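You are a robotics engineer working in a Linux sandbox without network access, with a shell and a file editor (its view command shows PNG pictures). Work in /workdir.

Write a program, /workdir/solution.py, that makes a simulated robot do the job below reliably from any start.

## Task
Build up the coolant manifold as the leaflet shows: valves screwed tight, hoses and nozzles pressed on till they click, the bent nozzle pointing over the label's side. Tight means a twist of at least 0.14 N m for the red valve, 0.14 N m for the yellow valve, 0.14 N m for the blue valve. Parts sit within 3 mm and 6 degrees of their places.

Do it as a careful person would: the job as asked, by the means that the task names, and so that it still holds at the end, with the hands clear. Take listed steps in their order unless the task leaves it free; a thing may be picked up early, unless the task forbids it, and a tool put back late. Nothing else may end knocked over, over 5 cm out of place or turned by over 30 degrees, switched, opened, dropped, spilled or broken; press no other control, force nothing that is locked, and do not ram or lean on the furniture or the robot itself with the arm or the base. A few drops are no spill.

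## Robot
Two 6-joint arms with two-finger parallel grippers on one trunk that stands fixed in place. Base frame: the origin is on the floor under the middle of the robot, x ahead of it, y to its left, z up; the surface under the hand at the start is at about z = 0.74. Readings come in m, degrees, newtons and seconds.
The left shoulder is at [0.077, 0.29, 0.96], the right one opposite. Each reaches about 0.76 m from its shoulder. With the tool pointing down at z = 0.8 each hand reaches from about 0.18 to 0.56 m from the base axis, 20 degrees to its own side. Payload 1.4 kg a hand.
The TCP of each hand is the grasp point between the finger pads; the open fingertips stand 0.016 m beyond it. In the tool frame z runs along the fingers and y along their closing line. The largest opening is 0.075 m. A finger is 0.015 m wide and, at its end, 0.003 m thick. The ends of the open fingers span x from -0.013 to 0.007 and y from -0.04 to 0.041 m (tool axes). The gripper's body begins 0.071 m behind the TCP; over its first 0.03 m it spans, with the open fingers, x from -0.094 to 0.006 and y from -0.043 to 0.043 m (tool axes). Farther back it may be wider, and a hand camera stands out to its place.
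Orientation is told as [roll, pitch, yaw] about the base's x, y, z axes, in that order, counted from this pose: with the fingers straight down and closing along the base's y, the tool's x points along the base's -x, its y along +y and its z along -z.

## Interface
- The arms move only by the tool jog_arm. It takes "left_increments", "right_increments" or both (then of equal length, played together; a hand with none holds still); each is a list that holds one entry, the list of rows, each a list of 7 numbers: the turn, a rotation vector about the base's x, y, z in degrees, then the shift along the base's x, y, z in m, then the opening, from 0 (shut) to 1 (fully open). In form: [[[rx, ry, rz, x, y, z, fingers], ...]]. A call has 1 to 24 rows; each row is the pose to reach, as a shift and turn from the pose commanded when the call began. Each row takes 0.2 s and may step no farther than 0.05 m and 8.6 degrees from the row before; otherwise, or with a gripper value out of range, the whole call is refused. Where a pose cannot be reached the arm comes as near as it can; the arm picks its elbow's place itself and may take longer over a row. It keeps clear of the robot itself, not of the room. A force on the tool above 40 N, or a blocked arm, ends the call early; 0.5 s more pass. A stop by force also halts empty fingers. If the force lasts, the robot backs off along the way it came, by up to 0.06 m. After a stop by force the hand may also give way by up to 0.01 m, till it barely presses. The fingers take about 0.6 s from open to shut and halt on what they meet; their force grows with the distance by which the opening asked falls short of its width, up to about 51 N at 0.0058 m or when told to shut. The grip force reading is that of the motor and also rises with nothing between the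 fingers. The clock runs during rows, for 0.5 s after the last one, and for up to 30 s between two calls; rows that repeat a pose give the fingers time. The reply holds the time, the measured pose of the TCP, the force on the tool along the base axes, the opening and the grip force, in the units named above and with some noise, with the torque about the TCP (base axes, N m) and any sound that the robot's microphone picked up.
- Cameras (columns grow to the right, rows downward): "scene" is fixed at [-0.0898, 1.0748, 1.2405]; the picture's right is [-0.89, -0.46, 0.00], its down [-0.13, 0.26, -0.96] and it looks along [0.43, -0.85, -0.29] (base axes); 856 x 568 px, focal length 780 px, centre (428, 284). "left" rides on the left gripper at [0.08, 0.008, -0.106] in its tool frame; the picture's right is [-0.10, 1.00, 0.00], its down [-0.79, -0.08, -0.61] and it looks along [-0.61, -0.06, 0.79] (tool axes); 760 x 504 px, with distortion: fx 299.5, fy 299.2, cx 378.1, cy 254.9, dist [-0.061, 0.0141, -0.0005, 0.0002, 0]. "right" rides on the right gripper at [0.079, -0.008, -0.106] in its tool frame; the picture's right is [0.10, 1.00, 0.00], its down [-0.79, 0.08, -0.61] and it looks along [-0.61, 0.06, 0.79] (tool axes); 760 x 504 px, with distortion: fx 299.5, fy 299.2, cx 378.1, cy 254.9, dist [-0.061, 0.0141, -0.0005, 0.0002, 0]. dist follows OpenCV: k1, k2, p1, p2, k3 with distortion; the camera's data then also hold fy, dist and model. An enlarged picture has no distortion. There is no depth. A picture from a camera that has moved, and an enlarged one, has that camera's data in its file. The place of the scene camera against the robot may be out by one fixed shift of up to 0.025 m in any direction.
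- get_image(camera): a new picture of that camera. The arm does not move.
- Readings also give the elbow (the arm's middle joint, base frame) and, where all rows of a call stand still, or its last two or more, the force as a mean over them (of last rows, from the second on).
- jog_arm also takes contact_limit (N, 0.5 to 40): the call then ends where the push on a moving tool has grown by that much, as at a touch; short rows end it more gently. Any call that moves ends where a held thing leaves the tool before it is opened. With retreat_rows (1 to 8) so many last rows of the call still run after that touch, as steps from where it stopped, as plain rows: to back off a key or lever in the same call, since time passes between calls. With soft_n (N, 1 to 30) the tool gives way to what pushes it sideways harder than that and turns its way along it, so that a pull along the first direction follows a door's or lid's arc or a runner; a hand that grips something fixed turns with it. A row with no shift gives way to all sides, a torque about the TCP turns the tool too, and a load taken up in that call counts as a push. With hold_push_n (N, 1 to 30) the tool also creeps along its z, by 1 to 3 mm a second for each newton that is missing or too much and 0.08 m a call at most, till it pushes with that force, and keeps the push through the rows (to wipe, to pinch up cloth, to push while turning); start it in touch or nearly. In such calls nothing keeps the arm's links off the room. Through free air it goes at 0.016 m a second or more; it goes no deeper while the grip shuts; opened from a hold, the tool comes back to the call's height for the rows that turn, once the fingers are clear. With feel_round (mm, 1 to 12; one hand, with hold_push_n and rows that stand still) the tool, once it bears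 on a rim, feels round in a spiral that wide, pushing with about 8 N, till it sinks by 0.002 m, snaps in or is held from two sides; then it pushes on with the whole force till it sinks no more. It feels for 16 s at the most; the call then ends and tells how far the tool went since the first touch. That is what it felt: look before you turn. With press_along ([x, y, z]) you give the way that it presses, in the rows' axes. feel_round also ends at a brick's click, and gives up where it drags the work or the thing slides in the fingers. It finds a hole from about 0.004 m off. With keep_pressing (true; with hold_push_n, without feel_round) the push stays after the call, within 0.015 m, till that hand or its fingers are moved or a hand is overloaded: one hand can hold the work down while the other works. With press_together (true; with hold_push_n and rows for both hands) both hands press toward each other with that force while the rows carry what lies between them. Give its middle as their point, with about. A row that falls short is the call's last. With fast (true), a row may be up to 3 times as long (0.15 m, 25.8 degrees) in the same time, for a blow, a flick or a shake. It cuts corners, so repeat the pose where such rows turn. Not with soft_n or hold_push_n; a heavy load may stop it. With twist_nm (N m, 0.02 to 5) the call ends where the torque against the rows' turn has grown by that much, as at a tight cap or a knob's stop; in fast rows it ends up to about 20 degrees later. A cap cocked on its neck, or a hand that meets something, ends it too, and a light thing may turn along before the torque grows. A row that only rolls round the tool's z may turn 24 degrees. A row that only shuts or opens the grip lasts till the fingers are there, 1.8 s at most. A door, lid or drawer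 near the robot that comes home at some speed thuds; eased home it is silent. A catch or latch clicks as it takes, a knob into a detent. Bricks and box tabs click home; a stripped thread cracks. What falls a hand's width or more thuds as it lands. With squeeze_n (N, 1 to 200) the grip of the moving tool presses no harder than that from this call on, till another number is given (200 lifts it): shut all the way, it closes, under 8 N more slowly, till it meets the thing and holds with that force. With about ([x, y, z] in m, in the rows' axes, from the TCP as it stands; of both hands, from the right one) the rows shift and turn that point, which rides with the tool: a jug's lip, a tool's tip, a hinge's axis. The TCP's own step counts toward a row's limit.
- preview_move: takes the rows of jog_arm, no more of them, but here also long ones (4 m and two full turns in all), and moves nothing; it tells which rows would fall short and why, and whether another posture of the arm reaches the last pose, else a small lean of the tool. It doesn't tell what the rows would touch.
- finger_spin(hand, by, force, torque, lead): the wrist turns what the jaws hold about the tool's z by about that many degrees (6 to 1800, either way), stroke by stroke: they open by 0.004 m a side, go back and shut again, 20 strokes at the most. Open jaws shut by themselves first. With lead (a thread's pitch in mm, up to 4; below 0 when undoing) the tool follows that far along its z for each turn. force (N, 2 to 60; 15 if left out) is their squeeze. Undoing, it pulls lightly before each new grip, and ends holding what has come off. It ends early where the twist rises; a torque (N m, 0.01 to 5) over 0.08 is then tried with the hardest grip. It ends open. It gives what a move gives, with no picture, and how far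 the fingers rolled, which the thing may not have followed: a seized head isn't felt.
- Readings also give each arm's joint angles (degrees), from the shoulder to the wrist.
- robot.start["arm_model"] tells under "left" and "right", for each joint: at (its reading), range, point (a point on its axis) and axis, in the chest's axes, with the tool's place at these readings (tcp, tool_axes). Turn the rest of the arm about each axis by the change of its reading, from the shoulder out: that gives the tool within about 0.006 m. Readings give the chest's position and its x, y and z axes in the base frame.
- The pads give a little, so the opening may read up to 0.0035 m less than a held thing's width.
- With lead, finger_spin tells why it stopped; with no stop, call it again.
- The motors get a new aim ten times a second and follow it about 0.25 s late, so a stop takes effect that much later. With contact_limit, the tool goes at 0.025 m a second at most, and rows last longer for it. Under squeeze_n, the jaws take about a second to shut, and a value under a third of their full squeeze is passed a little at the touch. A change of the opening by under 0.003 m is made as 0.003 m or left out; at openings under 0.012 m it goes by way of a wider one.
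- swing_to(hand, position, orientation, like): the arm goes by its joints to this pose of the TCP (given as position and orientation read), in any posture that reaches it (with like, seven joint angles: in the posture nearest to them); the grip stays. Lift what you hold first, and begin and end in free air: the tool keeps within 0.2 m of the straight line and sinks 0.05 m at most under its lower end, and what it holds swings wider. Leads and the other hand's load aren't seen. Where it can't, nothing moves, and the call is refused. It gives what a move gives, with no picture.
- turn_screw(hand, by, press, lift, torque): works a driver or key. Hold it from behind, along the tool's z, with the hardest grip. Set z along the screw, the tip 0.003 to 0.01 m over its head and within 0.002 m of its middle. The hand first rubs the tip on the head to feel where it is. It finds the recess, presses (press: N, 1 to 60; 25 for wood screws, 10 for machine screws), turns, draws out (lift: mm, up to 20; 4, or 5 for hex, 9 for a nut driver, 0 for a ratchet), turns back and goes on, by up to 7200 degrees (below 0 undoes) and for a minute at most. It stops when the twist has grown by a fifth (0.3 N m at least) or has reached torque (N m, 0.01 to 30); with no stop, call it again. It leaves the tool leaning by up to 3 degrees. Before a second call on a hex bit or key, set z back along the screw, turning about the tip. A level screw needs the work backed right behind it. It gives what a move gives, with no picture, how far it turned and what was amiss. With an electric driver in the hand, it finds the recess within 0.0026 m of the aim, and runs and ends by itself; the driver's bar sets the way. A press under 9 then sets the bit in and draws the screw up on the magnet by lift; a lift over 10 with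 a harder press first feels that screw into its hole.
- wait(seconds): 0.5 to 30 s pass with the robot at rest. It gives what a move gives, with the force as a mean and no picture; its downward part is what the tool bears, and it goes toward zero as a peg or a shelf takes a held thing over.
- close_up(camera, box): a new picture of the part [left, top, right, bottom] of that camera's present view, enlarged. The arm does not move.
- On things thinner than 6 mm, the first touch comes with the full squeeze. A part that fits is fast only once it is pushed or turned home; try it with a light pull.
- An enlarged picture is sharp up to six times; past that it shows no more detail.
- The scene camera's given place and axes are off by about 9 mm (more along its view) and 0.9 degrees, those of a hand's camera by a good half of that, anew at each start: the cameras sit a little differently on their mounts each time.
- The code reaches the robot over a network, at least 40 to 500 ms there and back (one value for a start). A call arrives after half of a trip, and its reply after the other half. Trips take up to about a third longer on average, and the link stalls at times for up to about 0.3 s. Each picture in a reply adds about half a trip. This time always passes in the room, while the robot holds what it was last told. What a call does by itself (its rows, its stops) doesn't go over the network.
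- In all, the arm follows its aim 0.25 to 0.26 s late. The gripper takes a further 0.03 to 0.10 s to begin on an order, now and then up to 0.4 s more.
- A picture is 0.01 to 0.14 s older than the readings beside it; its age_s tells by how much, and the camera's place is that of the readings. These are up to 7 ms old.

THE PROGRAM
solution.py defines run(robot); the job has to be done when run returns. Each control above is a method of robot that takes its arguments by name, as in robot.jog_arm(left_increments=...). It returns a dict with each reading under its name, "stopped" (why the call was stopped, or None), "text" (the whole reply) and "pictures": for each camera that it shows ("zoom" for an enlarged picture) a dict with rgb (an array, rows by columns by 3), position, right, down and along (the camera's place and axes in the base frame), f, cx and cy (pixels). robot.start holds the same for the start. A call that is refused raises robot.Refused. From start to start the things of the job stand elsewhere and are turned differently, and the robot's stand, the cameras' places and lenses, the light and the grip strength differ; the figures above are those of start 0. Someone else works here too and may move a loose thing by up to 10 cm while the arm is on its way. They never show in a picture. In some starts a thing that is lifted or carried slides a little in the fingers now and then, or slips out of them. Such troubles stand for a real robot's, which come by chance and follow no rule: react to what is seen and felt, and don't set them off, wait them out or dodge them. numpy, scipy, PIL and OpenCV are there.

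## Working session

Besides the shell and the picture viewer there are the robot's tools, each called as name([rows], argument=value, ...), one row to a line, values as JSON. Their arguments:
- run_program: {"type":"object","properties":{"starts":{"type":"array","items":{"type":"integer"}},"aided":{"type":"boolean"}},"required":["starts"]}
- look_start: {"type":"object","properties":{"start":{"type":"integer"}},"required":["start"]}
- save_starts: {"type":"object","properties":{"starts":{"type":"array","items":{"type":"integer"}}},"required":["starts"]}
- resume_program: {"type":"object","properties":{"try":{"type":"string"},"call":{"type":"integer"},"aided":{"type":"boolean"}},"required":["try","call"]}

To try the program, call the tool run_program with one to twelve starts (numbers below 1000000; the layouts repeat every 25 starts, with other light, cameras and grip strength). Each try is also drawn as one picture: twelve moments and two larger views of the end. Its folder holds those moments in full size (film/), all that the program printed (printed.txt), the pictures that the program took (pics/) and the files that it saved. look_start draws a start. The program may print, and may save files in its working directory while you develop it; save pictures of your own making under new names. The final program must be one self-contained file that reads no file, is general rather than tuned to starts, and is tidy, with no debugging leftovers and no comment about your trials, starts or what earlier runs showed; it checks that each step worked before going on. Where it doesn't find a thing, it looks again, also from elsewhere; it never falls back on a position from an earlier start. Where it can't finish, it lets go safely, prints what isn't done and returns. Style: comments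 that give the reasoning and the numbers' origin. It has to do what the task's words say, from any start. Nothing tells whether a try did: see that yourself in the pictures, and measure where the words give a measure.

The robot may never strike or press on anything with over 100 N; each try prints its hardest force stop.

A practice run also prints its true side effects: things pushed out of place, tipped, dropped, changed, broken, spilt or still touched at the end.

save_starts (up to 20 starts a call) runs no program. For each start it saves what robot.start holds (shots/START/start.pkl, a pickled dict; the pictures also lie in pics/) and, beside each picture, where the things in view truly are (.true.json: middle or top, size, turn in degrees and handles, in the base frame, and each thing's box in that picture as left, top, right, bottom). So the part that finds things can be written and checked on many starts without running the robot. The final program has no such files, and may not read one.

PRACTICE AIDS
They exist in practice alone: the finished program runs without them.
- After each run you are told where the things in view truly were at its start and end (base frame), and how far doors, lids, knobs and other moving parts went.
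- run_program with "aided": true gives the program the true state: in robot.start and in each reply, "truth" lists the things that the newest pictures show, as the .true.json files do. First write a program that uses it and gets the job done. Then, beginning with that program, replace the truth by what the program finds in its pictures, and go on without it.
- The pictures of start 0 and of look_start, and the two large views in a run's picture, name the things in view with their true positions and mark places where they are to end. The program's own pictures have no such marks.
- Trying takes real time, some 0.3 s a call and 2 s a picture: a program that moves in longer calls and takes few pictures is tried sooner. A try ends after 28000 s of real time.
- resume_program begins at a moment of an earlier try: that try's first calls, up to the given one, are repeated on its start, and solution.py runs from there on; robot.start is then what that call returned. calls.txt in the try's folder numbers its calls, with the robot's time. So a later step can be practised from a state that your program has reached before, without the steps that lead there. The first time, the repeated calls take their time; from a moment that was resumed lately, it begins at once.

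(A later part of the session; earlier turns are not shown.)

```bash
cd /workdir/dev; wc -l kin.py vis.py shapes.py core.py calib.py parts.py world.py plan.py job.py hands.py dbg.py y2.py; cat b.sh mk.py; cat /tmp/ed.py
```

```text
   180 kin.py
   239 vis.py
    64 shapes.py
   331 core.py
   134 calib.py
   243 parts.py
   225 world.py
   395 plan.py
   327 job.py
   423 hands.py
    67 dbg.py
    18 y2.py
  2646 total
#!/bin/bash
python3 /workdir/dev/mk.py kin vis shapes core calib parts world plan job hands dbg "$@" && python3 -m py_compile /workdir/solution.py && echo built
import sys
out=''
for f in sys.argv[1:]:
    s=open('/workdir/dev/'+f+'.py').read()
    if '#BEGIN' in s: s=s[s.index('#BEGIN')+6:]
    if '#STOP' in s: s=s[:s.index('#STOP')]
    out+=s+'\n'
open('/workdir/solution.py','w').write(out)
def sub(f,a,b):
    s=open('/workdir/dev/'+f).read(); assert s.count(a)==1,(f,s.count(a),a); open('/workdir/dev/'+f,'w').write(s.replace(a,b))
def cut(f,a,b,new):
    s=open('/workdir/dev/'+f).read(); i=s.index(a); j=s.index(b,i) if b else len(s); open('/workdir/dev/'+f,'w').write(s[:i]+new+s[j:])
import re, textwrap
W=124
def _find(lines,start):
    hits=[i for i,l in enumerate(lines) if l.lstrip().startswith(start)]
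    assert len(hits)==1,(start,len(hits)); return hits[0]
def doc(f,start,text):
    """Set the docstring of the def or class whose line begins so."""
    p='/workdir/dev/'+f; L=open(p).read().split('\n'); i=_find(L,start)
    ind=' '*(len(L[i])-len(L[i].lstrip())+4)
    while not L[i].rstrip().endswith(':'): i+=1
    j=i+1
    if L[j].lstrip().startswith('"""'):
        while not (L[j].rstrip().endswith('"""') and (j>i+1 or L[j].count('"""')==2)): j+=1
        j+=1
    new=textwrap.wrap('"""'+' '.join(text.split())+'"""',W,initial_indent=ind,subsequent_indent=ind,break_on_hyphens=False)
    if start.startswith('class') and L[j].strip(): new.append('')
    open(p,'w').write('\n'.join(L[:i+1]+new+L[j:]))
def com(f,start,text):
    p='/workdir/dev/'+f; L=open(p).read().split('\n'); i=_find(L,start)
    ind=' '*(len(L[i])-len(L[i].lstrip()))
    new=textwrap.wrap(' '.join(text.split()),W,initial_indent=ind+'# ',subsequent_indent=ind+'# ',break_on_hyphens=False)
    open(p,'w').write('\n'.join(L[:i]+new+L[i:]))
def head(f,title):
    sub(f,'#BEGIN\n','#BEGIN\n\n'+('# ---- '+title+' ').ljust(W,'-')+'\n\n')
```

```bash
cd /workdir/dev; cat -n hands.py | sed -n 1,330p
```

```text
     1	from job import *
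     2	#BEGIN
     3	class Hands(Eyes):
     4	    """The single steps of the work."""
     5	
     6	    def approach(self, kind, plan):
     7	        """Go over a loose part and look at it, till what plan makes of that no longer changes. Gives that choice, and
     8	        whether the last look has shown the part."""
     9	        choice = plan(self.world, self.arms, kind)
    10	        arm = choice.arm
    11	        for _ in range(3):
    12	            aimed, (outlook, gap) = choice.over, plan_outlook(self.world, kind, choice)
    13	            arm.opening = gap / 0.075
    14	            self.travel(arm, outlook, hold=3)
    15	            measured = self.sight(arm, kind)
    16	            choice = plan(self.world, [arm], kind, aimed)
    17	            if not choice:
    18	                raise Trouble('the %s lies otherwise than it seemed to' % kind.name)
    19	            if near(choice.over, aimed):
    20	                break
    21	        return choice, measured
    22	
    23	    def drag(self, kind):
    24	        """Draw a part that lies too far off some centimetres nearer, under a finger that presses on it with 2 N."""
    25	        choice = self.approach(kind, plan_drag)[0]
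    26	        arm, tool = choice.arm, choice.tool
    27	        note('drag', kind.name, arm.hand, round(choice.cost, 1), 1000 * choice.pull, 'q', arm.ik(tool)[0].round())
    28	        arm.opening = 0.0
    29	        self.travel(arm, choice.over)
    30	        arm.settle(shifted(tool, 0.012 * UP), tolerance=0.004, tries=2)
    31	        note('  down', np.round(1000 * arm.miss(tool), 1), arm.force)
    32	        peek(arm, 'down')
    33	        path = np.array([arm.joints(P) for P in [tool, *between(tool, shifted(tool, choice.pull), 0.006)]])
    34	        pressing = path + 2 * yielding(path, np.zeros((len(path), 3)))[0]
    35	        arm.follow([path[0], pressing[0]], hold=1)
    36	        note('  bears', np.round(1000 * arm.miss(tool), 1), arm.force)
    37	        peek(arm, 'on')
    38	        arm.follow(pressing, hold=1)
    39	        note('  pulled', np.round(1000 * arm.miss(tool), 1), arm.force)
    40	        peek(arm, 'pulled')
    41	        arm.line(shifted(arm.tool, 0.045 * UP), hold=1)
    42	        self.note_place(kind, shifted(self.world.loose[kind], 0.7 * choice.pull))
    43	        self.missed[kind] = 0
    44	        if not self.sight(arm, kind):
    45	            self.lost.add(kind)
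    46	
    47	    def pick(self, kind, plan):
    48	        """Take a loose part by the grasp that plan gives."""
    49	        choice, measured = self.approach(kind, plan)
    50	        arm = choice.arm
    51	        T, tool, over = self.world.loose[kind], choice.tool, choice.over
    52	        note('pick', kind.name, arm.hand, 'cost', round(choice.cost, 1), 'gap', round(choice.gap, 3), 'slant', round(np.degrees(np.arcsin(tool[2, 1]))), 'lean', round(np.degrees(np.arccos(-T[:3, 2] @ tool[:3, 2]))), 'skew', round(norm(rotvec((inv(T) @ choice.gripped)[:3, :3]))), 'q', arm.ik(tool)[0].round())
    53	        arm.opening, way = choice.gap / 0.075, way_in(tool)
    54	        if not near(arm.tool, over):
    55	            self.travel(arm, over)
    56	        # A slanted grasp scoops the part up. The lower finger has to touch it first, and to stay on the bench: if the
    57	        # upper one touches first, the part rolls under it and lifts the soft arm.
    58	        scoop = abs(tool[2, 1]) > 0.15 and abs(T[2, 2]) < 0.7
    59	        tool = shifted(tool, scoop * 0.2 * (choice.gap - choice.width) * np.sign(tool[2, 1]) * tool[:3, 1])
    60	        start = max(0.022, (over[2, 3] - tool[2, 3]) - 0.025)
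    61	        for height, tolerance, tries in ((start, 0.002, 3), (0.008, 0.003, 1), (0.0, 0.0013, 2)):
    62	            arm.settle(shifted(tool, height * way), tolerance=tolerance, tries=tries)
    63	            note('  down', np.round(1000 * arm.miss(shifted(tool, height * way)), 1), self.latest['stopped'] or '', arm.force)
    64	        peek(arm, 'down')
    65	        if norm(arm.miss(tool)) > 0.015:
    66	            self.missed[kind] += 1
    67	            arm.line(over)
    68	            raise Trouble('the fingers do not get down to the %s' % kind.name)
    69	        if scoop:
    70	            arm.play([arm.bearing(tool, np.zeros(3))(1.5)], hold=1)
    71	            note('  bears', np.round(1000 * arm.miss(tool), 1), arm.force)
    72	            for gap in np.arange(choice.gap - 0.004, choice.width - 0.002, -0.004):
    73	                arm.grip(gap)
    74	            peek(arm, 'closing')
    75	        arm.grip(0.0, rows=3, squeeze_n=200)
    76	        note('  shut', arm.gap, choice.width, np.round(1000 * arm.miss(tool), 1), arm.force)
    77	        peek(arm, 'shut')
    78	        # The pads give 1.5 mm; where they are nearer together than that, they have only nipped the part's rim.
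    79	        if arm.gap < (choice.width - 0.0027 if scoop and kind.family == 'nozzle' else 0.003):
    80	            arm.grip(choice.gap)
    81	            arm.line(over)
    82	            self.missed[kind] += 1
    83	            if not measured:
    84	                self.lost.add(kind)
    85	            raise Trouble('the fingers missed the %s' % kind.name)
    86	        arm.load, arm.hold = kind, inv(arm.tool) @ choice.gripped
    87	        arm.hold[1, 3] -= apply(arm.hold, choice.height * UP)[1]
    88	        del self.world.loose[kind]
    89	        arm.line(shifted(arm.tool, 0.06 * UP), step=0.012, hold=2)
    90	        self.check_load(arm)
    91	        peek(arm, 'lifted')
    92	        return arm
    93	
    94	    def lay_aside(self, arm):
    95	        """Lay the held part on a free place before the manifold, turned so that it can be taken for fitting."""
    96	        kind = arm.load
    97	        for pitch in (0, -15, 15, -30, 30, -50, 50):
    98	            T = plan_laying(self.world, self.arms, arm, kind, arm.hold, pitch)
    99	            if T is not None:
   100	                break
   101	        else:
   102	            raise Trouble('there is no room to lay the %s down' % kind.name)
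   103	        tool = T @ inv(arm.hold)
   104	        note('lay', kind.name, 1000 * apply(T, kind.middle), 'heading', round(np.degrees(np.arctan2(T[1, 2], T[0, 2]))), 'q', arm.ik(tool)[0].round())
   105	        self.travel(arm, shifted(tool, 0.035 * UP), hold=1)
   106	        for height in (0.012, 0.005, 0.001):
   107	            arm.settle(shifted(tool, height * UP), tolerance=0.001, tries=1)
   108	        note('  laid', np.round(1000 * arm.miss(tool), 1), arm.force)
   109	        arm.relax()
   110	        self.check_load(arm)
   111	        self.note_place(kind, settled(kind, arm.tool @ arm.hold))
   112	        arm.load, self.missed[kind] = None, 0
   113	        self.laid[kind] += 1
   114	        arm.grip(arm.gap + 0.007, rows=2)
   115	        arm.opening = min(1.0, (arm.gap + 0.010) / 0.075)
   116	        arm.line(shifted(arm.tool, 0.045 * way_in(arm.tool)), step=0.012)
   117	
   118	    def put(self, arm):
   119	        """Set the held part into its port or onto its ball, see that it has gone in, and let it stand there."""
   120	        kind = arm.load
   121	        self.feel(arm, arm.look(apply(arm.tool @ arm.hold, kind.points), 0.008))
   122	        cost, turn = fitting(self.world, arm, kind, inv(arm.hold)[None])
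   123	        note('put', kind.name, cost, turn)
   124	        if not np.isfinite(cost[0]):
   125	            raise Trouble('the %s cannot be fitted as it is held' % kind.name)
   126	        M, seat = self.world.manifold, seat_of(kind) @ about_z(turn[0])
   127	        mouth, rest, arm.clicked = DEPTHS[kind.family], RESTS[kind.family], False
   128	        short, back = 0.0, -unit((M @ seat @ inv(arm.hold))[:3, 2] * [1, 1, 0])
   129	
   130	        def goal(height):
   131	            return shifted(M @ seat @ inv(arm.hold), height * UP + short * back)
   132	
   133	        def go(height, **options):
   134	            arm.settle(goal(height), point=arm.hold[:3, 3], **options)
   135	            self.check_load(arm)
   136	            note('  at %.0f' % (1000 * height), 1000 * error(), arm.force, 'click' * arm.clicked)
   137	
   138	        def error():
   139	            return (arm.tool @ arm.hold - M @ seat)[:3, 3]
   140	
   141	        self.travel(arm, goal(mouth + 0.028), hold=1)
   142	        go(mouth + 0.012, tolerance=0.003, tries=2)
   143	        M = self.aim(arm, M)
   144	        # A picture is least sure along its line of sight, so that is the way along which further tries are spread.
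   145	        for short in np.array([0.6 * (kind.family != 'valve'), 1.8, 3.0, -1.0, 1.0, -2.2]) / 1000:
   146	            go(mouth + 0.004, tolerance=0.001, tries=3)
   147	            M = self.aim(arm, M)
   148	            for _ in range(3):
   149	                go(mouth + 0.0015, tolerance=0.0009, tries=2)
   150	                if norm((error() - short * back)[:2]) < 0.0012:
   151	                    break
   152	            for height in np.linspace(mouth, rest - 0.002, 4 if kind.family == 'hose' else 3)[1:]:
   153	                go(height, tolerance=0.0005, tries=1)
   154	            for force in (2, 4):
   155	                if error()[2] > rest + 0.0015:
   156	                    press = arm.bearing(goal(rest), arm.hold[:3, 3])
   157	                    arm.play([press(force)] * 2 + [press(0.5)], hold=1)
   158	                    note('  nudged', force, 1000 * error(), arm.force, 'click' * arm.clicked)
   159	            M = self.aim(arm, M, apart=False)
   160	            off = error()
   161	            note('  in?', 1000 * off)
   162	            if arm.clicked or off[2] < rest + 0.0025 and norm(off[:2]) < 0.005:
   163	                if kind.family == 'nozzle':
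   164	                    self.press(arm, M @ seat)
   165	                return self.let_go(arm, M, kind.round)
   166	            arm.line(shifted(arm.tool, (mouth + 0.005 - off[2]) * UP), hold=1)
   167	        arm.line(shifted(arm.tool, 0.03 * UP))
   168	        raise Trouble('the %s does not go onto its seat' % kind.name)
   169	
   170	    def let_go(self, arm, M, judge=True):
   171	        """Let go of a part on its seat, and judge it if it has clicked."""
   172	        kind, turn = arm.load, turn_of(inv(M) @ arm.tool @ arm.hold)
   173	        if arm.clicked and kind.family != 'valve':
   174	            self.fast.add(kind)
   175	        self.world.placed[kind] = seat_of(kind) @ about_z(turn) if kind in self.fast else resting(kind, turn)
   176	        self.last_seen[kind], arm.load = apply(arm.tool @ arm.hold, kind.middle), None
   177	        arm.relax()
   178	        arm.grip(TOP_GAP, rows=2)
   179	        if judge and kind in self.fast:
   180	            self.gauge(arm, kind, M)
   181	            self.approve(arm, kind)
   182	
   183	    def approve(self, arm, kind, share=0.42):
   184	        """A part is done if it has clicked, and was seen to sit and to point within this share of the task's 6 degrees."""
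   185	        T = self.world.placed[kind]
   186	        if kind in self.fast and (T - seat_of(kind))[2, 3] < 0.0043 * share and (kind.round or abs(off_turn(kind, turn_of(T))) < 6 * share):
   187	            self.world.built[kind] = seat_of(kind) @ about_z(turn_of(self.world.placed.pop(kind)))
   188	            self.withdraw(arm)
   189	        return kind in self.world.built
   190	
   191	    def withdraw(self, arm):
   192	        arm.line(shifted(arm.tool, 0.055 * way_out(arm.tool)), step=0.012)
   193	
   194	    def straddle(self, arm, kind, G, M):
   195	        """Bring the open fingers round a standing part, to the grasp G; the part is measured on the way."""
   196	        def goal():
   197	            return M @ shifted(seat_of(kind), (self.world.placed[kind] - seat_of(kind))[2, 3] * UP) @ G
   198	
   199	        if not near(arm.tool, goal(), 0.03, 35):
   200	            for other in self.arms:
   201	                if norm((other.tool - goal())[:3, 3]) < 0.05:
   202	                    self.withdraw(other)
   203	            out = way_out(goal()) * (kind.length - G[2, 3] + 0.025)
   204	            arm.opening = WIDE_GAP / 0.075
   205	            self.travel(arm, shifted(goal(), out), hold=3)
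   206	            M = self.gauge(arm, kind, M)
   207	            arm.opening = TOP_GAP / 0.075
   208	            arm.settle(shifted(goal(), 0.5 * out), tolerance=0.003, tries=2)
   209	        arm.line(goal(), step=0.01, hold=2)
   210	        if arm.miss(goal())[2] > 0.012:
   211	            self.withdraw(arm)
   212	            raise Trouble('a finger has come down on the %s' % kind.name)
   213	        return self.gauge(arm, kind, M)
   214	
   215	    def nearest_arm(self, kind):
   216	        place = apply(self.world.manifold, seat_of(kind)[:3, 3])
   217	        return min(self.arms, key=lambda arm: norm(arm.tool[:3, 3] - place))
   218	
   219	    def screw(self, kind):
   220	        """Turn a valve down stroke by stroke, till the fingers slip on it under a twist well over the one asked for."""
   221	        plan = plan_screwing(self.world, self.arms, kind, self.nearest_arm(kind))
   222	        if not plan:
   223	            raise Trouble('there is no room to turn the %s' % kind.name)
   224	        arm, lean, first, last = plan
   225	        note('screw', kind.name, arm.hand, lean, first, last)
   226	        seat, heading = seat_of(kind), np.clip(turn_of(inv(self.world.manifold) @ arm.tool @ pose(DOWN)), last + 30, first - 30)
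   227	        M = self.straddle(arm, kind, grasp(heading, lean, TOP_HOLDS['valve'], across=-0.006), self.world.manifold)
   228	        gauged = heading
   229	
   230	        def height():
   231	            return (self.world.placed[kind] - seat)[2, 3]
   232	
   233	        def sweep(to, below=0.0, **options):
   234	            """Turn the hand about the valve to this heading; gives the twist that it meets there."""
   235	            nonlocal heading
   236	            headings = np.linspace(heading, to, 2 + int(abs(to - heading) / 7.8))[1:]
   237	            tool = M @ seat @ grasp(headings, lean + 0 * headings, TOP_HOLDS['valve'] + height() - below + 0 * headings, across=-0.006)
   238	            heading = to if arm.follow(arm.ik(tool)[0], **options) else turn_of(inv(M) @ arm.tool @ pose(DOWN))
   239	            return arm.twist((M @ seat)[:3, 3])
   240	
   241	        def stroke(free, squeeze):
   242	            """One stroke, pressing 1.5 mm down so that the thread takes; whether it ended tight. Slipping fingers walk off
   243	            the valve, so within 1.2 mm of home the twist is read every 35 degrees. It has to be high twice running."""
   244	            sweep(first, hold=1)
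   245	            arm.opening, high, options = 0.0, 0, dict(first=2, squeeze_n=squeeze)
   246	            while heading > last + 5 and high < 2:
   247	                leg = min(heading - last, 15 if high else max(35, 360 * (height() - 0.0012) / PITCH))
   248	                twist = sweep(heading - leg, 0.0015, hold=1, **options) - free
   249	                note('  leg', round(leg), round(twist, 2), arm.gap, arm.force, 1000 * (arm.tool - M @ seat @ grasp(heading, lean, TOP_HOLDS['valve'] + height(), across=-0.006))[:3, 3])
   250	                if arm.gap < 0.012:
   251	                    break
   252	                high, options = high + 1 if twist > TIGHT else 0, {}
   253	                self.world.placed[kind][2, 3] -= np.clip(height(), 0, PITCH * leg / 360)
   254	            arm.grip(VALVE_GAP)
   255	            return high == 2
   256	
   257	        free = np.clip(sweep(heading - 25, hold=1), 0, 0.15)
   258	        note('  free', round(free, 2))
   259	        for squeeze in (38, 38, 45, 50, 50):
   260	            tight = any(stroke(free, squeeze) for _ in range(2 + int(height() / PITCH * 360 / (first - last))))
   261	            sweep(gauged, hold=2)
   262	            M = self.gauge(arm, kind, M)
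   263	            if tight and height() < 0.0015:
   264	                self.world.built[kind] = seat
   265	                del self.world.placed[kind]
   266	                return self.withdraw(arm)
   267	            self.world.placed[kind][2, 3] = seat[2, 3] + np.clip(height(), 0, 0.006)
   268	        raise Trouble('the %s does not come tight' % kind.name)
   269	
   270	    def press(self, arm, seat):
   271	        """Press the held part down in ever harder pulses till it clicks. If it never does, a light pull tells whether
   272	        it is fast all the same. A nozzle gives to a pull by some millimetres, so it gets a last push after that."""
   273	        kind, point = arm.load, arm.hold[:3, 3]
   274	        before = apply(arm.tool, point)
   275	        press = arm.bearing(pose(arm.tool[:3, :3], arm.tool[:3, 3] + (seat[:3, 3] - before) * [1, 1, 0]), point)
   276	        for force in (14, 18, 22, 26, 30)[kind.family == 'hose':]:
   277	            arm.play([press(force)] * 3 + [press(1)])
   278	            note('  pressed', force, 1000 * (apply(arm.tool, point) - before), arm.force, 'click' * arm.clicked, arm.gap)
   279	            self.check_load(arm)
   280	            if arm.clicked or kind in self.fast:
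   281	                return
   282	            if seat[2, 3] - apply(arm.tool, point)[2] > 0.008:
   283	                break
   284	        low = apply(arm.tool, point)[2]
   285	        arm.play([press(0), press(-3), press(-6)], hold=2, step=0.02)
   286	        note('  pulled', round(1000 * (apply(arm.tool, point)[2] - low), 1), arm.force, self.latest['stopped'] or '', arm.gap)
   287	        self.check_load(arm)
   288	        if apply(arm.tool, point)[2] - low > 0.006:
   289	            self.world.placed.pop(kind, None)
   290	            arm.line(shifted(arm.tool, 0.02 * UP), hold=2)
   291	            raise Trouble('the %s came off at a light pull' % kind.name)
   292	        arm.play([press(0)] + [press(18)] * 3 + [press(1)])
   293	        self.fast.add(kind)
   294	
   295	    def press_from_above(self, kind):
   296	        """Take a part that stands on its ball from above, turn it to point as it should, and press it home."""
   297	        M, height = self.world.manifold, TOP_HOLDS[kind.family]
   298	        for _ in range(6):
   299	            plan = plan_pressing(self.world, self.arms, kind, turn_of(self.world.placed[kind]), self.nearest_arm(kind))
   300	            if not plan:
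   301	                break
   302	            arm, lean, start, low, high = plan
   303	            note('above', kind.name, arm.hand, lean, start, low, high)
   304	            M = self.straddle(arm, kind, grasp(start, lean, height, 0.007), M)
   305	            if self.approve(arm, kind):
   306	                return
   307	            T = self.world.placed[kind]
   308	            turn = 0.0 if kind.round else np.clip(-off_turn(kind, turn_of(T)), low - start, high - start)
   309	            upright = M @ pose(p=T[:3, 3])
   310	            arm.settle(upright @ grasp(start, lean, height, 0.007), tolerance=0.0012, tries=3)
   311	            arm.load, arm.hold, arm.clicked = kind, inv(arm.tool) @ upright @ about_z(turn_of(T)), False
   312	            arm.grip(0.0, rows=3, squeeze_n=200)
   313	            note('  shut', arm.gap, 'turn', round(turn, 1), 1000 * arm.miss(upright @ grasp(start, lean, height, 0.007)))
   314	            self.check_load(arm)
   315	            if abs(turn) > 1:
   316	                tool = upright @ about_z(np.linspace(0, turn, 2 + int(abs(turn) / 7))[1:]) @ inv(upright) @ arm.tool
   317	                arm.follow(arm.ik(shifted(tool, -0.001 * UP))[0], hold=2)
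   318	            if kind not in self.fast or (T - seat_of(kind))[2, 3] > 0.001:
   319	                self.press(arm, M @ seat_of(kind))
   320	            self.let_go(arm, M)
   321	            if kind in self.world.built:
   322	                return
   323	        raise Trouble('the %s does not come to sit and point right' % kind.name)
   324	
   325	
   326	TRIES = 24
   327	
   328	
   329	class Job(Hands):
   330	    """The order of the work, and what to do when a step fails."""
```

```bash
cd /workdir/dev; cat dbg.py; echo -------; cat y2.py; echo ------; cat dry.py | head -80
```

```text
#BEGIN
import os, sys, io, traceback
np.set_printoptions(precision=2, suppress=True, linewidth=200)
OUT = open('out.txt', 'w'); STATE = dict(n=0, t=0.0, pics=0)
def note(*a):
    print('[%d %.0fs]' % (STATE['n'], STATE['t']), *a, file=OUT); OUT.flush()
def show(tag, view, items, hidden=None):
    img = view.rgb.astype('u1').copy()
    if hidden is not None:
        img[cv2.morphologyEx(hidden, cv2.MORPH_GRADIENT, np.ones((2, 2), 'u1')) > 0] = (255, 255, 255)
    for body, X in items: overlay(view, body, X, hidden, img)
    cv2.putText(img, '%d %s' % (STATE['n'], tag), (8, 24), 0, 0.8, (255, 255, 0), 2)
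    cv2.imwrite('v%03d_%s.jpg' % (STATE['n'], tag), img[..., ::-1])
    pickle.dump(dict(hand=view.arm.hand, gap=view.gap, way=view.way, read=view.read, jpg=cv2.imencode('.jpg', view.rgb.astype('u1'), [cv2.IMWRITE_JPEG_QUALITY, 97])[1], f=view.f, centre=view.centre, dist=view.dist,
                     items=[X for _, X in items], errors=view.arm.errors), open('d%03d_%s.pkl' % (STATE['n'], tag), 'wb'))
def peek(arm, tag):
    if not STATE.get('peek') or tag in ('bears', 'lifted'): return
    c = arm.robot.start['pictures'].get('scene') or STATE['scene']
    P = apply(inv(camera_pose(c)), arm.tool[:3, 3]); u, v = P[:2] / P[2] * c['f'] + [c['cx'], c['cy']]
    a = arm.robot.close_up(camera='scene', box=[int(u - 71), int(v - 52), int(u + 71), int(v + 42)])['pictures']['zoom']['rgb']
    b = arm.look(arm.tool[None, :3, 3], 0.035).rgb.astype('u1')
    img = np.hstack([cv2.resize(a, (760, 504)), cv2.resize(b, (760, 504))]); cv2.putText(img, '%d %s' % (STATE['n'], tag), (8, 24), 0, 0.8, (255, 255, 0), 2)
    cv2.imwrite('p%03d_%s.jpg' % (STATE['n'], tag), img[..., ::-1])
def lag(arm, command, reply):
    d = departure(fk(arm.hand, arm.read)[0], fk(arm.hand, command)[0])
    print(STATE['n'], arm.hand, round(1000 * np.linalg.norm(d[3:]), 1), round(np.degrees(np.linalg.norm(d[:3])), 1), int(bool(reply['stopped'])), *(command - arm.read).round(2), *arm.read.round(1), file=LAGS); LAGS.flush()
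LAGS = open('lags.txt', 'w')
class Rec:
    def __init__(s, robot): s.robot, s.start, s.Refused = robot, robot.start, robot.Refused; s.log = open('replies.txt', 'w')
    def __getattr__(s, name):
        f = getattr(s.robot, name)
        def g(**k):
            r = f(**k)
            if name != 'preview_move': STATE['n'] += 1
            STATE['t'] = r.get('time', STATE['t'])
            print('###', STATE['n'], name, {a: b for a, b in k.items() if 'increments' not in a}, '\n', r.get('text'), file=s.log); s.log.flush()
            return r
        return g
class P(pickle.Pickler):
    def persistent_id(s, o):
        if isinstance(o, Kind): return ('kind', KINDS.index(o))
        if isinstance(o, np.ndarray) and o.ndim == 3 and o.shape == (320, 560, 4) and os.path.exists('votes.npy') and STATE.get('votes') == float(o.sum()): return ('votes', os.path.abspath('votes.npy'))
        if isinstance(o, Rec): return ('robot', 0)
        if isinstance(o, np.ndarray) and o.ndim == 3 and o.size > 300000 and o.shape[2] != 4: return ('none', 0)
def checkpoint(job, name, **extra):
    import gzip
    if not os.path.exists('votes.npy'): np.save('votes.npy', job.world.clutter.votes); STATE['votes'] = float(job.world.clutter.votes.sum())
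    d, job.world.clutter.distances = job.world.clutter.distances, None
    with gzip.open('ck_%s.pkl' % name, 'wb', 1) as f:
        P(f).dump(dict(state=dict(STATE), job=job.__dict__, **extra))
    job.world.clutter.distances = d
def restore(cls, robot, path):
    class U(pickle.Unpickler):
        def persistent_load(s, i): return KINDS[i[1]] if i[0] == 'kind' else robot if i[0] == 'robot' else np.load(os.path.dirname(path) + '/votes.npy') if i[0] == 'votes' else None
        def find_class(s, m, n): return globals()[n] if n in globals() and not m.startswith(('numpy', 'builtins')) else super().find_class(m, n)
    import gzip
    d = U(gzip.open(path, 'rb')).load(); STATE.update(d.pop('state'))
    job = cls.__new__(cls); job.__dict__.update(d.pop('job'))
    job.world.clutter.distances = None; job.world.clutter.grid = Clutter().grid
    return job, d
import types
_m = types.ModuleType('devsol'); sys.modules['devsol'] = _m
for _n, _c in list(globals().items()):
    if isinstance(_c, type) and _c.__module__ == __name__: _c.__module__ = 'devsol'; setattr(_m, _n, _c)
def run(robot):
    try: go(Rec(robot))
    except Exception: note(traceback.format_exc())
-------
def resume(robot):
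    t=robot.start['time']; path=None
    for run_ in open('/workdir/dev/resume.txt').read().split():
        for line in open('/workdir/runs/%s/calls.txt'%run_):
            w=line.split()
            if w[0].isdigit() and abs(float(w[1])-t)<0.11 and os.path.exists('/workdir/runs/%s/ck_%03d.pkl'%(run_,int(w[0]))): path='/workdir/runs/%s/ck_%03d.pkl'%(run_,int(w[0]))
    note('resume',t,path)
    J=restore(Job,robot,path)[0]; J.world.__dict__.setdefault('blocked',[]); J.__dict__.setdefault('missed',dict.fromkeys(KINDS,0)); return J
def truth(arm,name):
    r=arm.robot.get_image(camera=arm.hand)
    t=r.get('truth'); t=t.get('things',t) if isinstance(t,dict) else t
    note('   TRUTH',[(x['centre'],x['yaw'],x.get('tilt')) for x in t if name in x['name']])
def go(robot):
    if robot.start['time']>1: J=resume(robot)
    else: J=Job(robot); J.survey(); checkpoint(J,'%03d'%STATE['n']); import resource; note('rss',resource.getrusage(resource.RUSAGE_SELF).ru_maxrss//1024)
    try: J.build()
    finally:
        for a in J.arms: J.park(a)
------
"""Kinematic dry run of the whole job from the saved surveys: vision is replaced by the believed poses."""
import sys,pickle,time,traceback; sys.path.insert(0,'/workdir/dev')
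import job,hands,core,plan
from hands import *
job.Job=job.Eyes
VERB='-v' in sys.argv
LOG=[]
class Dry:
    class Refused(Exception): pass
    def __init__(s,J): s.J=J; s.t=0; s.calls=0; s.worst=(1,''); s.cmd={}; s.events=[]
    def reply(s,**k):
        s.calls+=1; return dict(stopped=None,heard='',text='',time=s.t,**k)
    def swing_to(s,hand,position,orientation,like):
        s.cmd[hand]=pose(Rotation.from_euler('xyz',orientation,degrees=True).as_matrix()@DOWN,position); s.t+=1; return s.reply()
    def jog_arm(s,**kw):
        hand=[h for h in SIDE if h+'_increments' in kw][0]; arm=[a for a in s.J.arms if a.hand==hand][0]
        rows=np.array(kw[hand+'_increments'][0]); assert 1<=len(rows)<=24, len(rows)
        prev=np.zeros(7)
        for x in rows:
            assert np.linalg.norm(x[3:6]-prev[3:6])<=0.05 and np.linalg.norm(rotvec(rot(x[:3])@rot(prev[:3]).T))<=8.6; assert 0<=x[6]<=1; prev=x
        s.t+=0.2*len(rows)+1.0
        T0=s.cmd[hand]; P=pose(rot(rows[:,:3])@T0[:3,:3],T0[:3,3]+rows[:,3:6]); s.cmd[hand]=P[-1]
        fn=[f.name for f in traceback.extract_stack() if f.filename.endswith(('hands.py','job.py'))]
        r={}; heard=''
        read=arm.read; reads=[]
        if 'press' in fn: heard='snap'; reads=[read]
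        else:
            for q in ik(hand,P)[0]:
                middle,band=arm.friction(read); read=np.clip(read,q-middle-band,q-middle+band); reads.append(read)
        T=fk(hand,reads[-1])[0]
        r[hand+'_position']=list(T[:3,3]); r[hand+'_orientation']=list(Rotation.from_matrix(T[:3,:3]@DOWN).as_euler('xyz',degrees=True))
        gap=r[hand+'_finger_gap']=max(x[6]*0.075,0.021)
        r[hand+'_force']=[0,0,0]; w=s.J.world
        tight=any((T_-seat_of(k))[2,3]<0.0005 for k,T_ in w.placed.items())
        r[hand+'_torque']=[0,0,0.4 if tight else 0.05]
        tools=arm.fk(true_joints(np.array(reads),arm.way,arm.errors))
        near=[k for k,T_ in list(w.loose.items())+[(k,w.manifold@T_) for k,T_ in {**w.placed,**w.built}.items()] if fn[-1] not in('travel','park') and np.linalg.norm(apply(T_,k.middle)-tools[:,:3,3],axis=1).min()<0.035 and (k is s.kind or k in column_of(s.kind))]
        room=w.clearance(arm,tools,hand_balls(gap),near,floor=False).min()
        if room<0.002: s.events.append('%s/%s %.0f'%(s.kind.name,'.'.join(fn[-2:]),1000*room))
        out=s.reply(**r); out['heard']=heard; return out
def getJ(s):
    J=pickle.load(open(f'/tmp/J{s}.pkl','rb'))
    J.world.loose={[k for k in KINDS if k.name==kk.name][0]:T for kk,T in J.world.loose.items()}
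    J.__class__=hands.Job; J.world.placed={}; J.world.blocked=[]; J.lost=set(); J.missed=dict.fromkeys(KINDS,0); J.fast=set(); J.laid=dict.fromkeys(KINDS,0); J.last_seen={k:apply(T,k.middle) for k,T in J.world.loose.items()}
    D=Dry(J); J.latest={}; D.kind=KINDS[0]
    for a in J.arms:
        a.both=J.arms; a.anchored=True; a.robot,a.latest,a.load,a.hold,a.clicked=D,J.latest,None,None,False
        q=PARK*[SIDE[a.hand],1,1,1,1,1]; T=fk(a.hand,q)[0]; a.command=q; D.cmd[a.hand]=T; a.opening=1.0
        J.latest.update({a.hand+'_joint angles':[0]*7,a.hand+'_position':list(T[:3,3]),a.hand+'_orientation':list(Rotation.from_matrix(T[:3,:3]@DOWN).as_euler('xyz',degrees=True)),a.hand+'_finger_gap':0.075,a.hand+'_force':[0,0,0],'stopped':None,'time':0})
    return J,D
def note(*a):
    LOG.append(a)
    if VERB and not str(a[0]).startswith('  '): print('[%d %.0f]'%(D.calls,D.t),*a)
core.lag=lambda *a:None
for m in (job,hands,core): m.note=note; m.show=m.peek=lambda *a:None; m.checkpoint=lambda *a,**k:None; m.STATE=dict(n=0); m.print=lambda *a:None
def look(s,*a,**k): s.robot.t+=0.4; s.robot.calls+=1
Arm.look=look
def sight(s,arm,kind): arm.look(); return True
Eyes.sight=sight
Eyes.feel=lambda s,*a,**k:None
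def aim(s,arm,M,apart=True): arm.look(); return M
Eyes.aim=aim
def gauge(s,arm,kind,M): arm.look(); return M
Eyes.gauge=gauge
def search(s,kind): raise Trouble('search '+kind.name)
Eyes.search=search
_pick=Hands.pick
def pick(s,kind,*a): D.kind=kind; return _pick(s,kind,*a)
Hands.pick=pick
_adv=hands.Job.advance
def adv(s,kind,*a): D.kind=kind; return _adv(s,kind,*a)
hands.Job.advance=adv
if __name__=='__main__':
  np.set_printoptions(precision=2,suppress=True,linewidth=200)
  for s in [int(a) for a in sys.argv[1:] if a[0]!='-']:
    J,D=getJ(s); LOG.clear(); t0=time.time(); res='ok'
    try: J.build()
    except Trouble as e: res=str(e)
    except Exception: res=' | '.join(traceback.format_exc().splitlines()[-4:])
    c=lambda w:sum(a[0]==w for a in LOG)
```

```bash
cd /workdir/dev; cat -n hands.py | sed -n 326,430p; tail -5 dry.py
```

```text
   326	TRIES = 24
   327	
   328	
   329	class Job(Hands):
   330	    """The order of the work, and what to do when a step fails."""
   331	
   332	    def move_aside(self, kind):
   333	        self.lay_aside(self.pick(kind, plan_any))
   334	
   335	    def make_room(self, kind, place):
   336	        """Move the loose part that lies nearest to this place, other than this kind."""
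   337	        distances = {other: norm(apply(T, other.middle) - place) for other, T in self.world.loose.items() if other is not kind}
   338	        for other in sorted(distances, key=distances.get):
   339	            if distances[other] < 0.16 and plan_any(self.world, self.arms, other):
   340	                return self.move_aside(other)
   341	        raise Trouble('no hand can get at the %s' % kind.name)
   342	
   343	    def pick_early(self):
   344	        """Fetch, while that is still easy, one part that the parts fitted before it would put out of reach."""
   345	        waiting = [kind for kind in KINDS if kind not in self.world.built]
   346	        for n, kind in enumerate(waiting):
   347	            if n and kind in self.world.loose:
   348	                later = self.world.supposing(built={other: seat_of(other) for other in waiting[:n]})
   349	                now, then = plan_any(self.world, self.arms, kind), plan_any(later, self.arms, kind)
   350	                if now and (not then or then.cost > now.cost + 3):
   351	                    note('early', kind.name, now.cost, then and then.cost)
   352	                    self.move_aside(kind)
   353	                    return True
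   354	        return False
   355	
   356	    def advance(self, kind, tries):
   357	        """One step toward having this part fast, from wherever it is now."""
   358	        world = self.world
   359	        for arm in self.arms:
   360	            if arm.load:
   361	                return self.lay_aside(arm)
   362	        if self.lost:
   363	            return self.search(min(self.lost, key=KINDS.index))
   364	        if kind in world.placed:
   365	            return self.screw(kind) if kind.family == 'valve' else self.press_from_above(kind)
   366	        if not tries and kind in (VALVES[0], HOSES[0], NOZZLES[0]):
   367	            for _ in range(4):
   368	                if not self.pick_early():
   369	                    break
   370	        direct, other = plan_direct(world, self.arms, kind), plan_any(world, self.arms, kind)
   371	        note('next', kind.name, direct and round(direct.cost, 1), other and round(other.cost, 1))
   372	        far = min(norm((self.last_seen[kind] - shoulder)[:2]) for shoulder in SHOULDER.values()) > 0.63
   373	        if direct and direct.cost < 20 + 12 * self.laid[kind]:
   374	            self.put(self.pick(kind, plan_direct))
   375	        elif far and (not other or other.cost + 5 * self.missed[kind] > 20) and plan_drag(world, self.arms, kind):
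   376	            self.drag(kind)
   377	        elif not other:
   378	            self.make_room(kind, self.last_seen[kind])
   379	        elif not any(np.isfinite(lean_costs(world, arm, kind, HOLDS[kind.family][0] / 1000)[LEANS > kind.tilt - 40]).any() for arm in self.arms):
   380	            self.make_room(kind, apply(world.manifold, seat_of(kind)[:3, 3]) - [0.08, 0, 0])
   381	        else:
   382	            self.move_aside(kind)
   383	
   384	    def fit_part(self, kind):
   385	        """Work on a part till it is done. A step that could not even begin may rest on a false reading of where the
   386	        part is, so it is sought anew; the third such step ends the work."""
   387	        idle = 0
   388	        for tries in range(TRIES):
   389	            if kind in self.world.built or idle == 3:
   390	                break
   391	            clock = self.latest['time']
   392	            try:
   393	                self.advance(kind, tries)
   394	            except Trouble as trouble:
   395	                print('%s: %s' % (kind.name, trouble))
   396	                note('TROUBLE', trouble)
   397	                if self.latest['time'] == clock or kind in self.lost and 'nowhere' in str(trouble):
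   398	                    idle += 1
   399	                    self.lost.add(kind)
   400	            checkpoint(self, '%03d' % STATE['n'])
   401	        if kind not in self.world.built:
   402	            raise Trouble('the %s could not be fitted' % kind.name)
   403	
   404	    def inspect(self, kind):
   405	        """A last look at a nozzle, from 0.1 m off. If a later step has moved it, it no longer counts as done."""
   406	        tool = self.world.manifold @ seat_of(kind) @ grasp(np.arange(-40, 41, 20.0), np.full(5, 20.0), np.full(5, 0.05), 0.06)
   407	        arm = max(self.arms, key=lambda arm: arm.ik(tool)[1].max() + 10 * (arm is self.nearest_arm(kind)))
   408	        arm.opening = 1.0
   409	        self.travel(arm, tool[arm.ik(tool)[1].argmax()], hold=3)
   410	        self.world.placed[kind] = self.world.built.pop(kind)
   411	        self.gauge(arm, kind, self.world.manifold)
   412	        self.approve(arm, kind, 0.7)
   413	
   414	    def build(self):
   415	        for kind in KINDS:
   416	            self.fit_part(kind)
   417	        for kind in NOZZLES:
   418	            try:
   419	                self.inspect(kind)
   420	            except Trouble as trouble:
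   421	                print('%s: %s' % (kind.name, trouble))
   422	                note('TROUBLE', trouble)
   423	            self.fit_part(kind)
    except Trouble as e: res=str(e)
    except Exception: res=' | '.join(traceback.format_exc().splitlines()[-4:])
    c=lambda w:sum(a[0]==w for a in LOG)
    print('L%d'%s,res,'cpu %.0f sim %.0f calls %d'%(time.time()-t0,D.t,D.calls),'lays',c('lay'),'above',c('above'),'early',[a[1] for a in LOG if a[0]=='early'],'risky',['%s %.0f s%d'%(a[1],a[4],a[8]) for a in LOG if a[0]=='pick' and abs(a[8])>15],
          'trouble',sorted({str(a[1]) for a in LOG if a[0]=='TROUBLE'}),'touch',sorted(set(D.events))[:8],flush=True)
```

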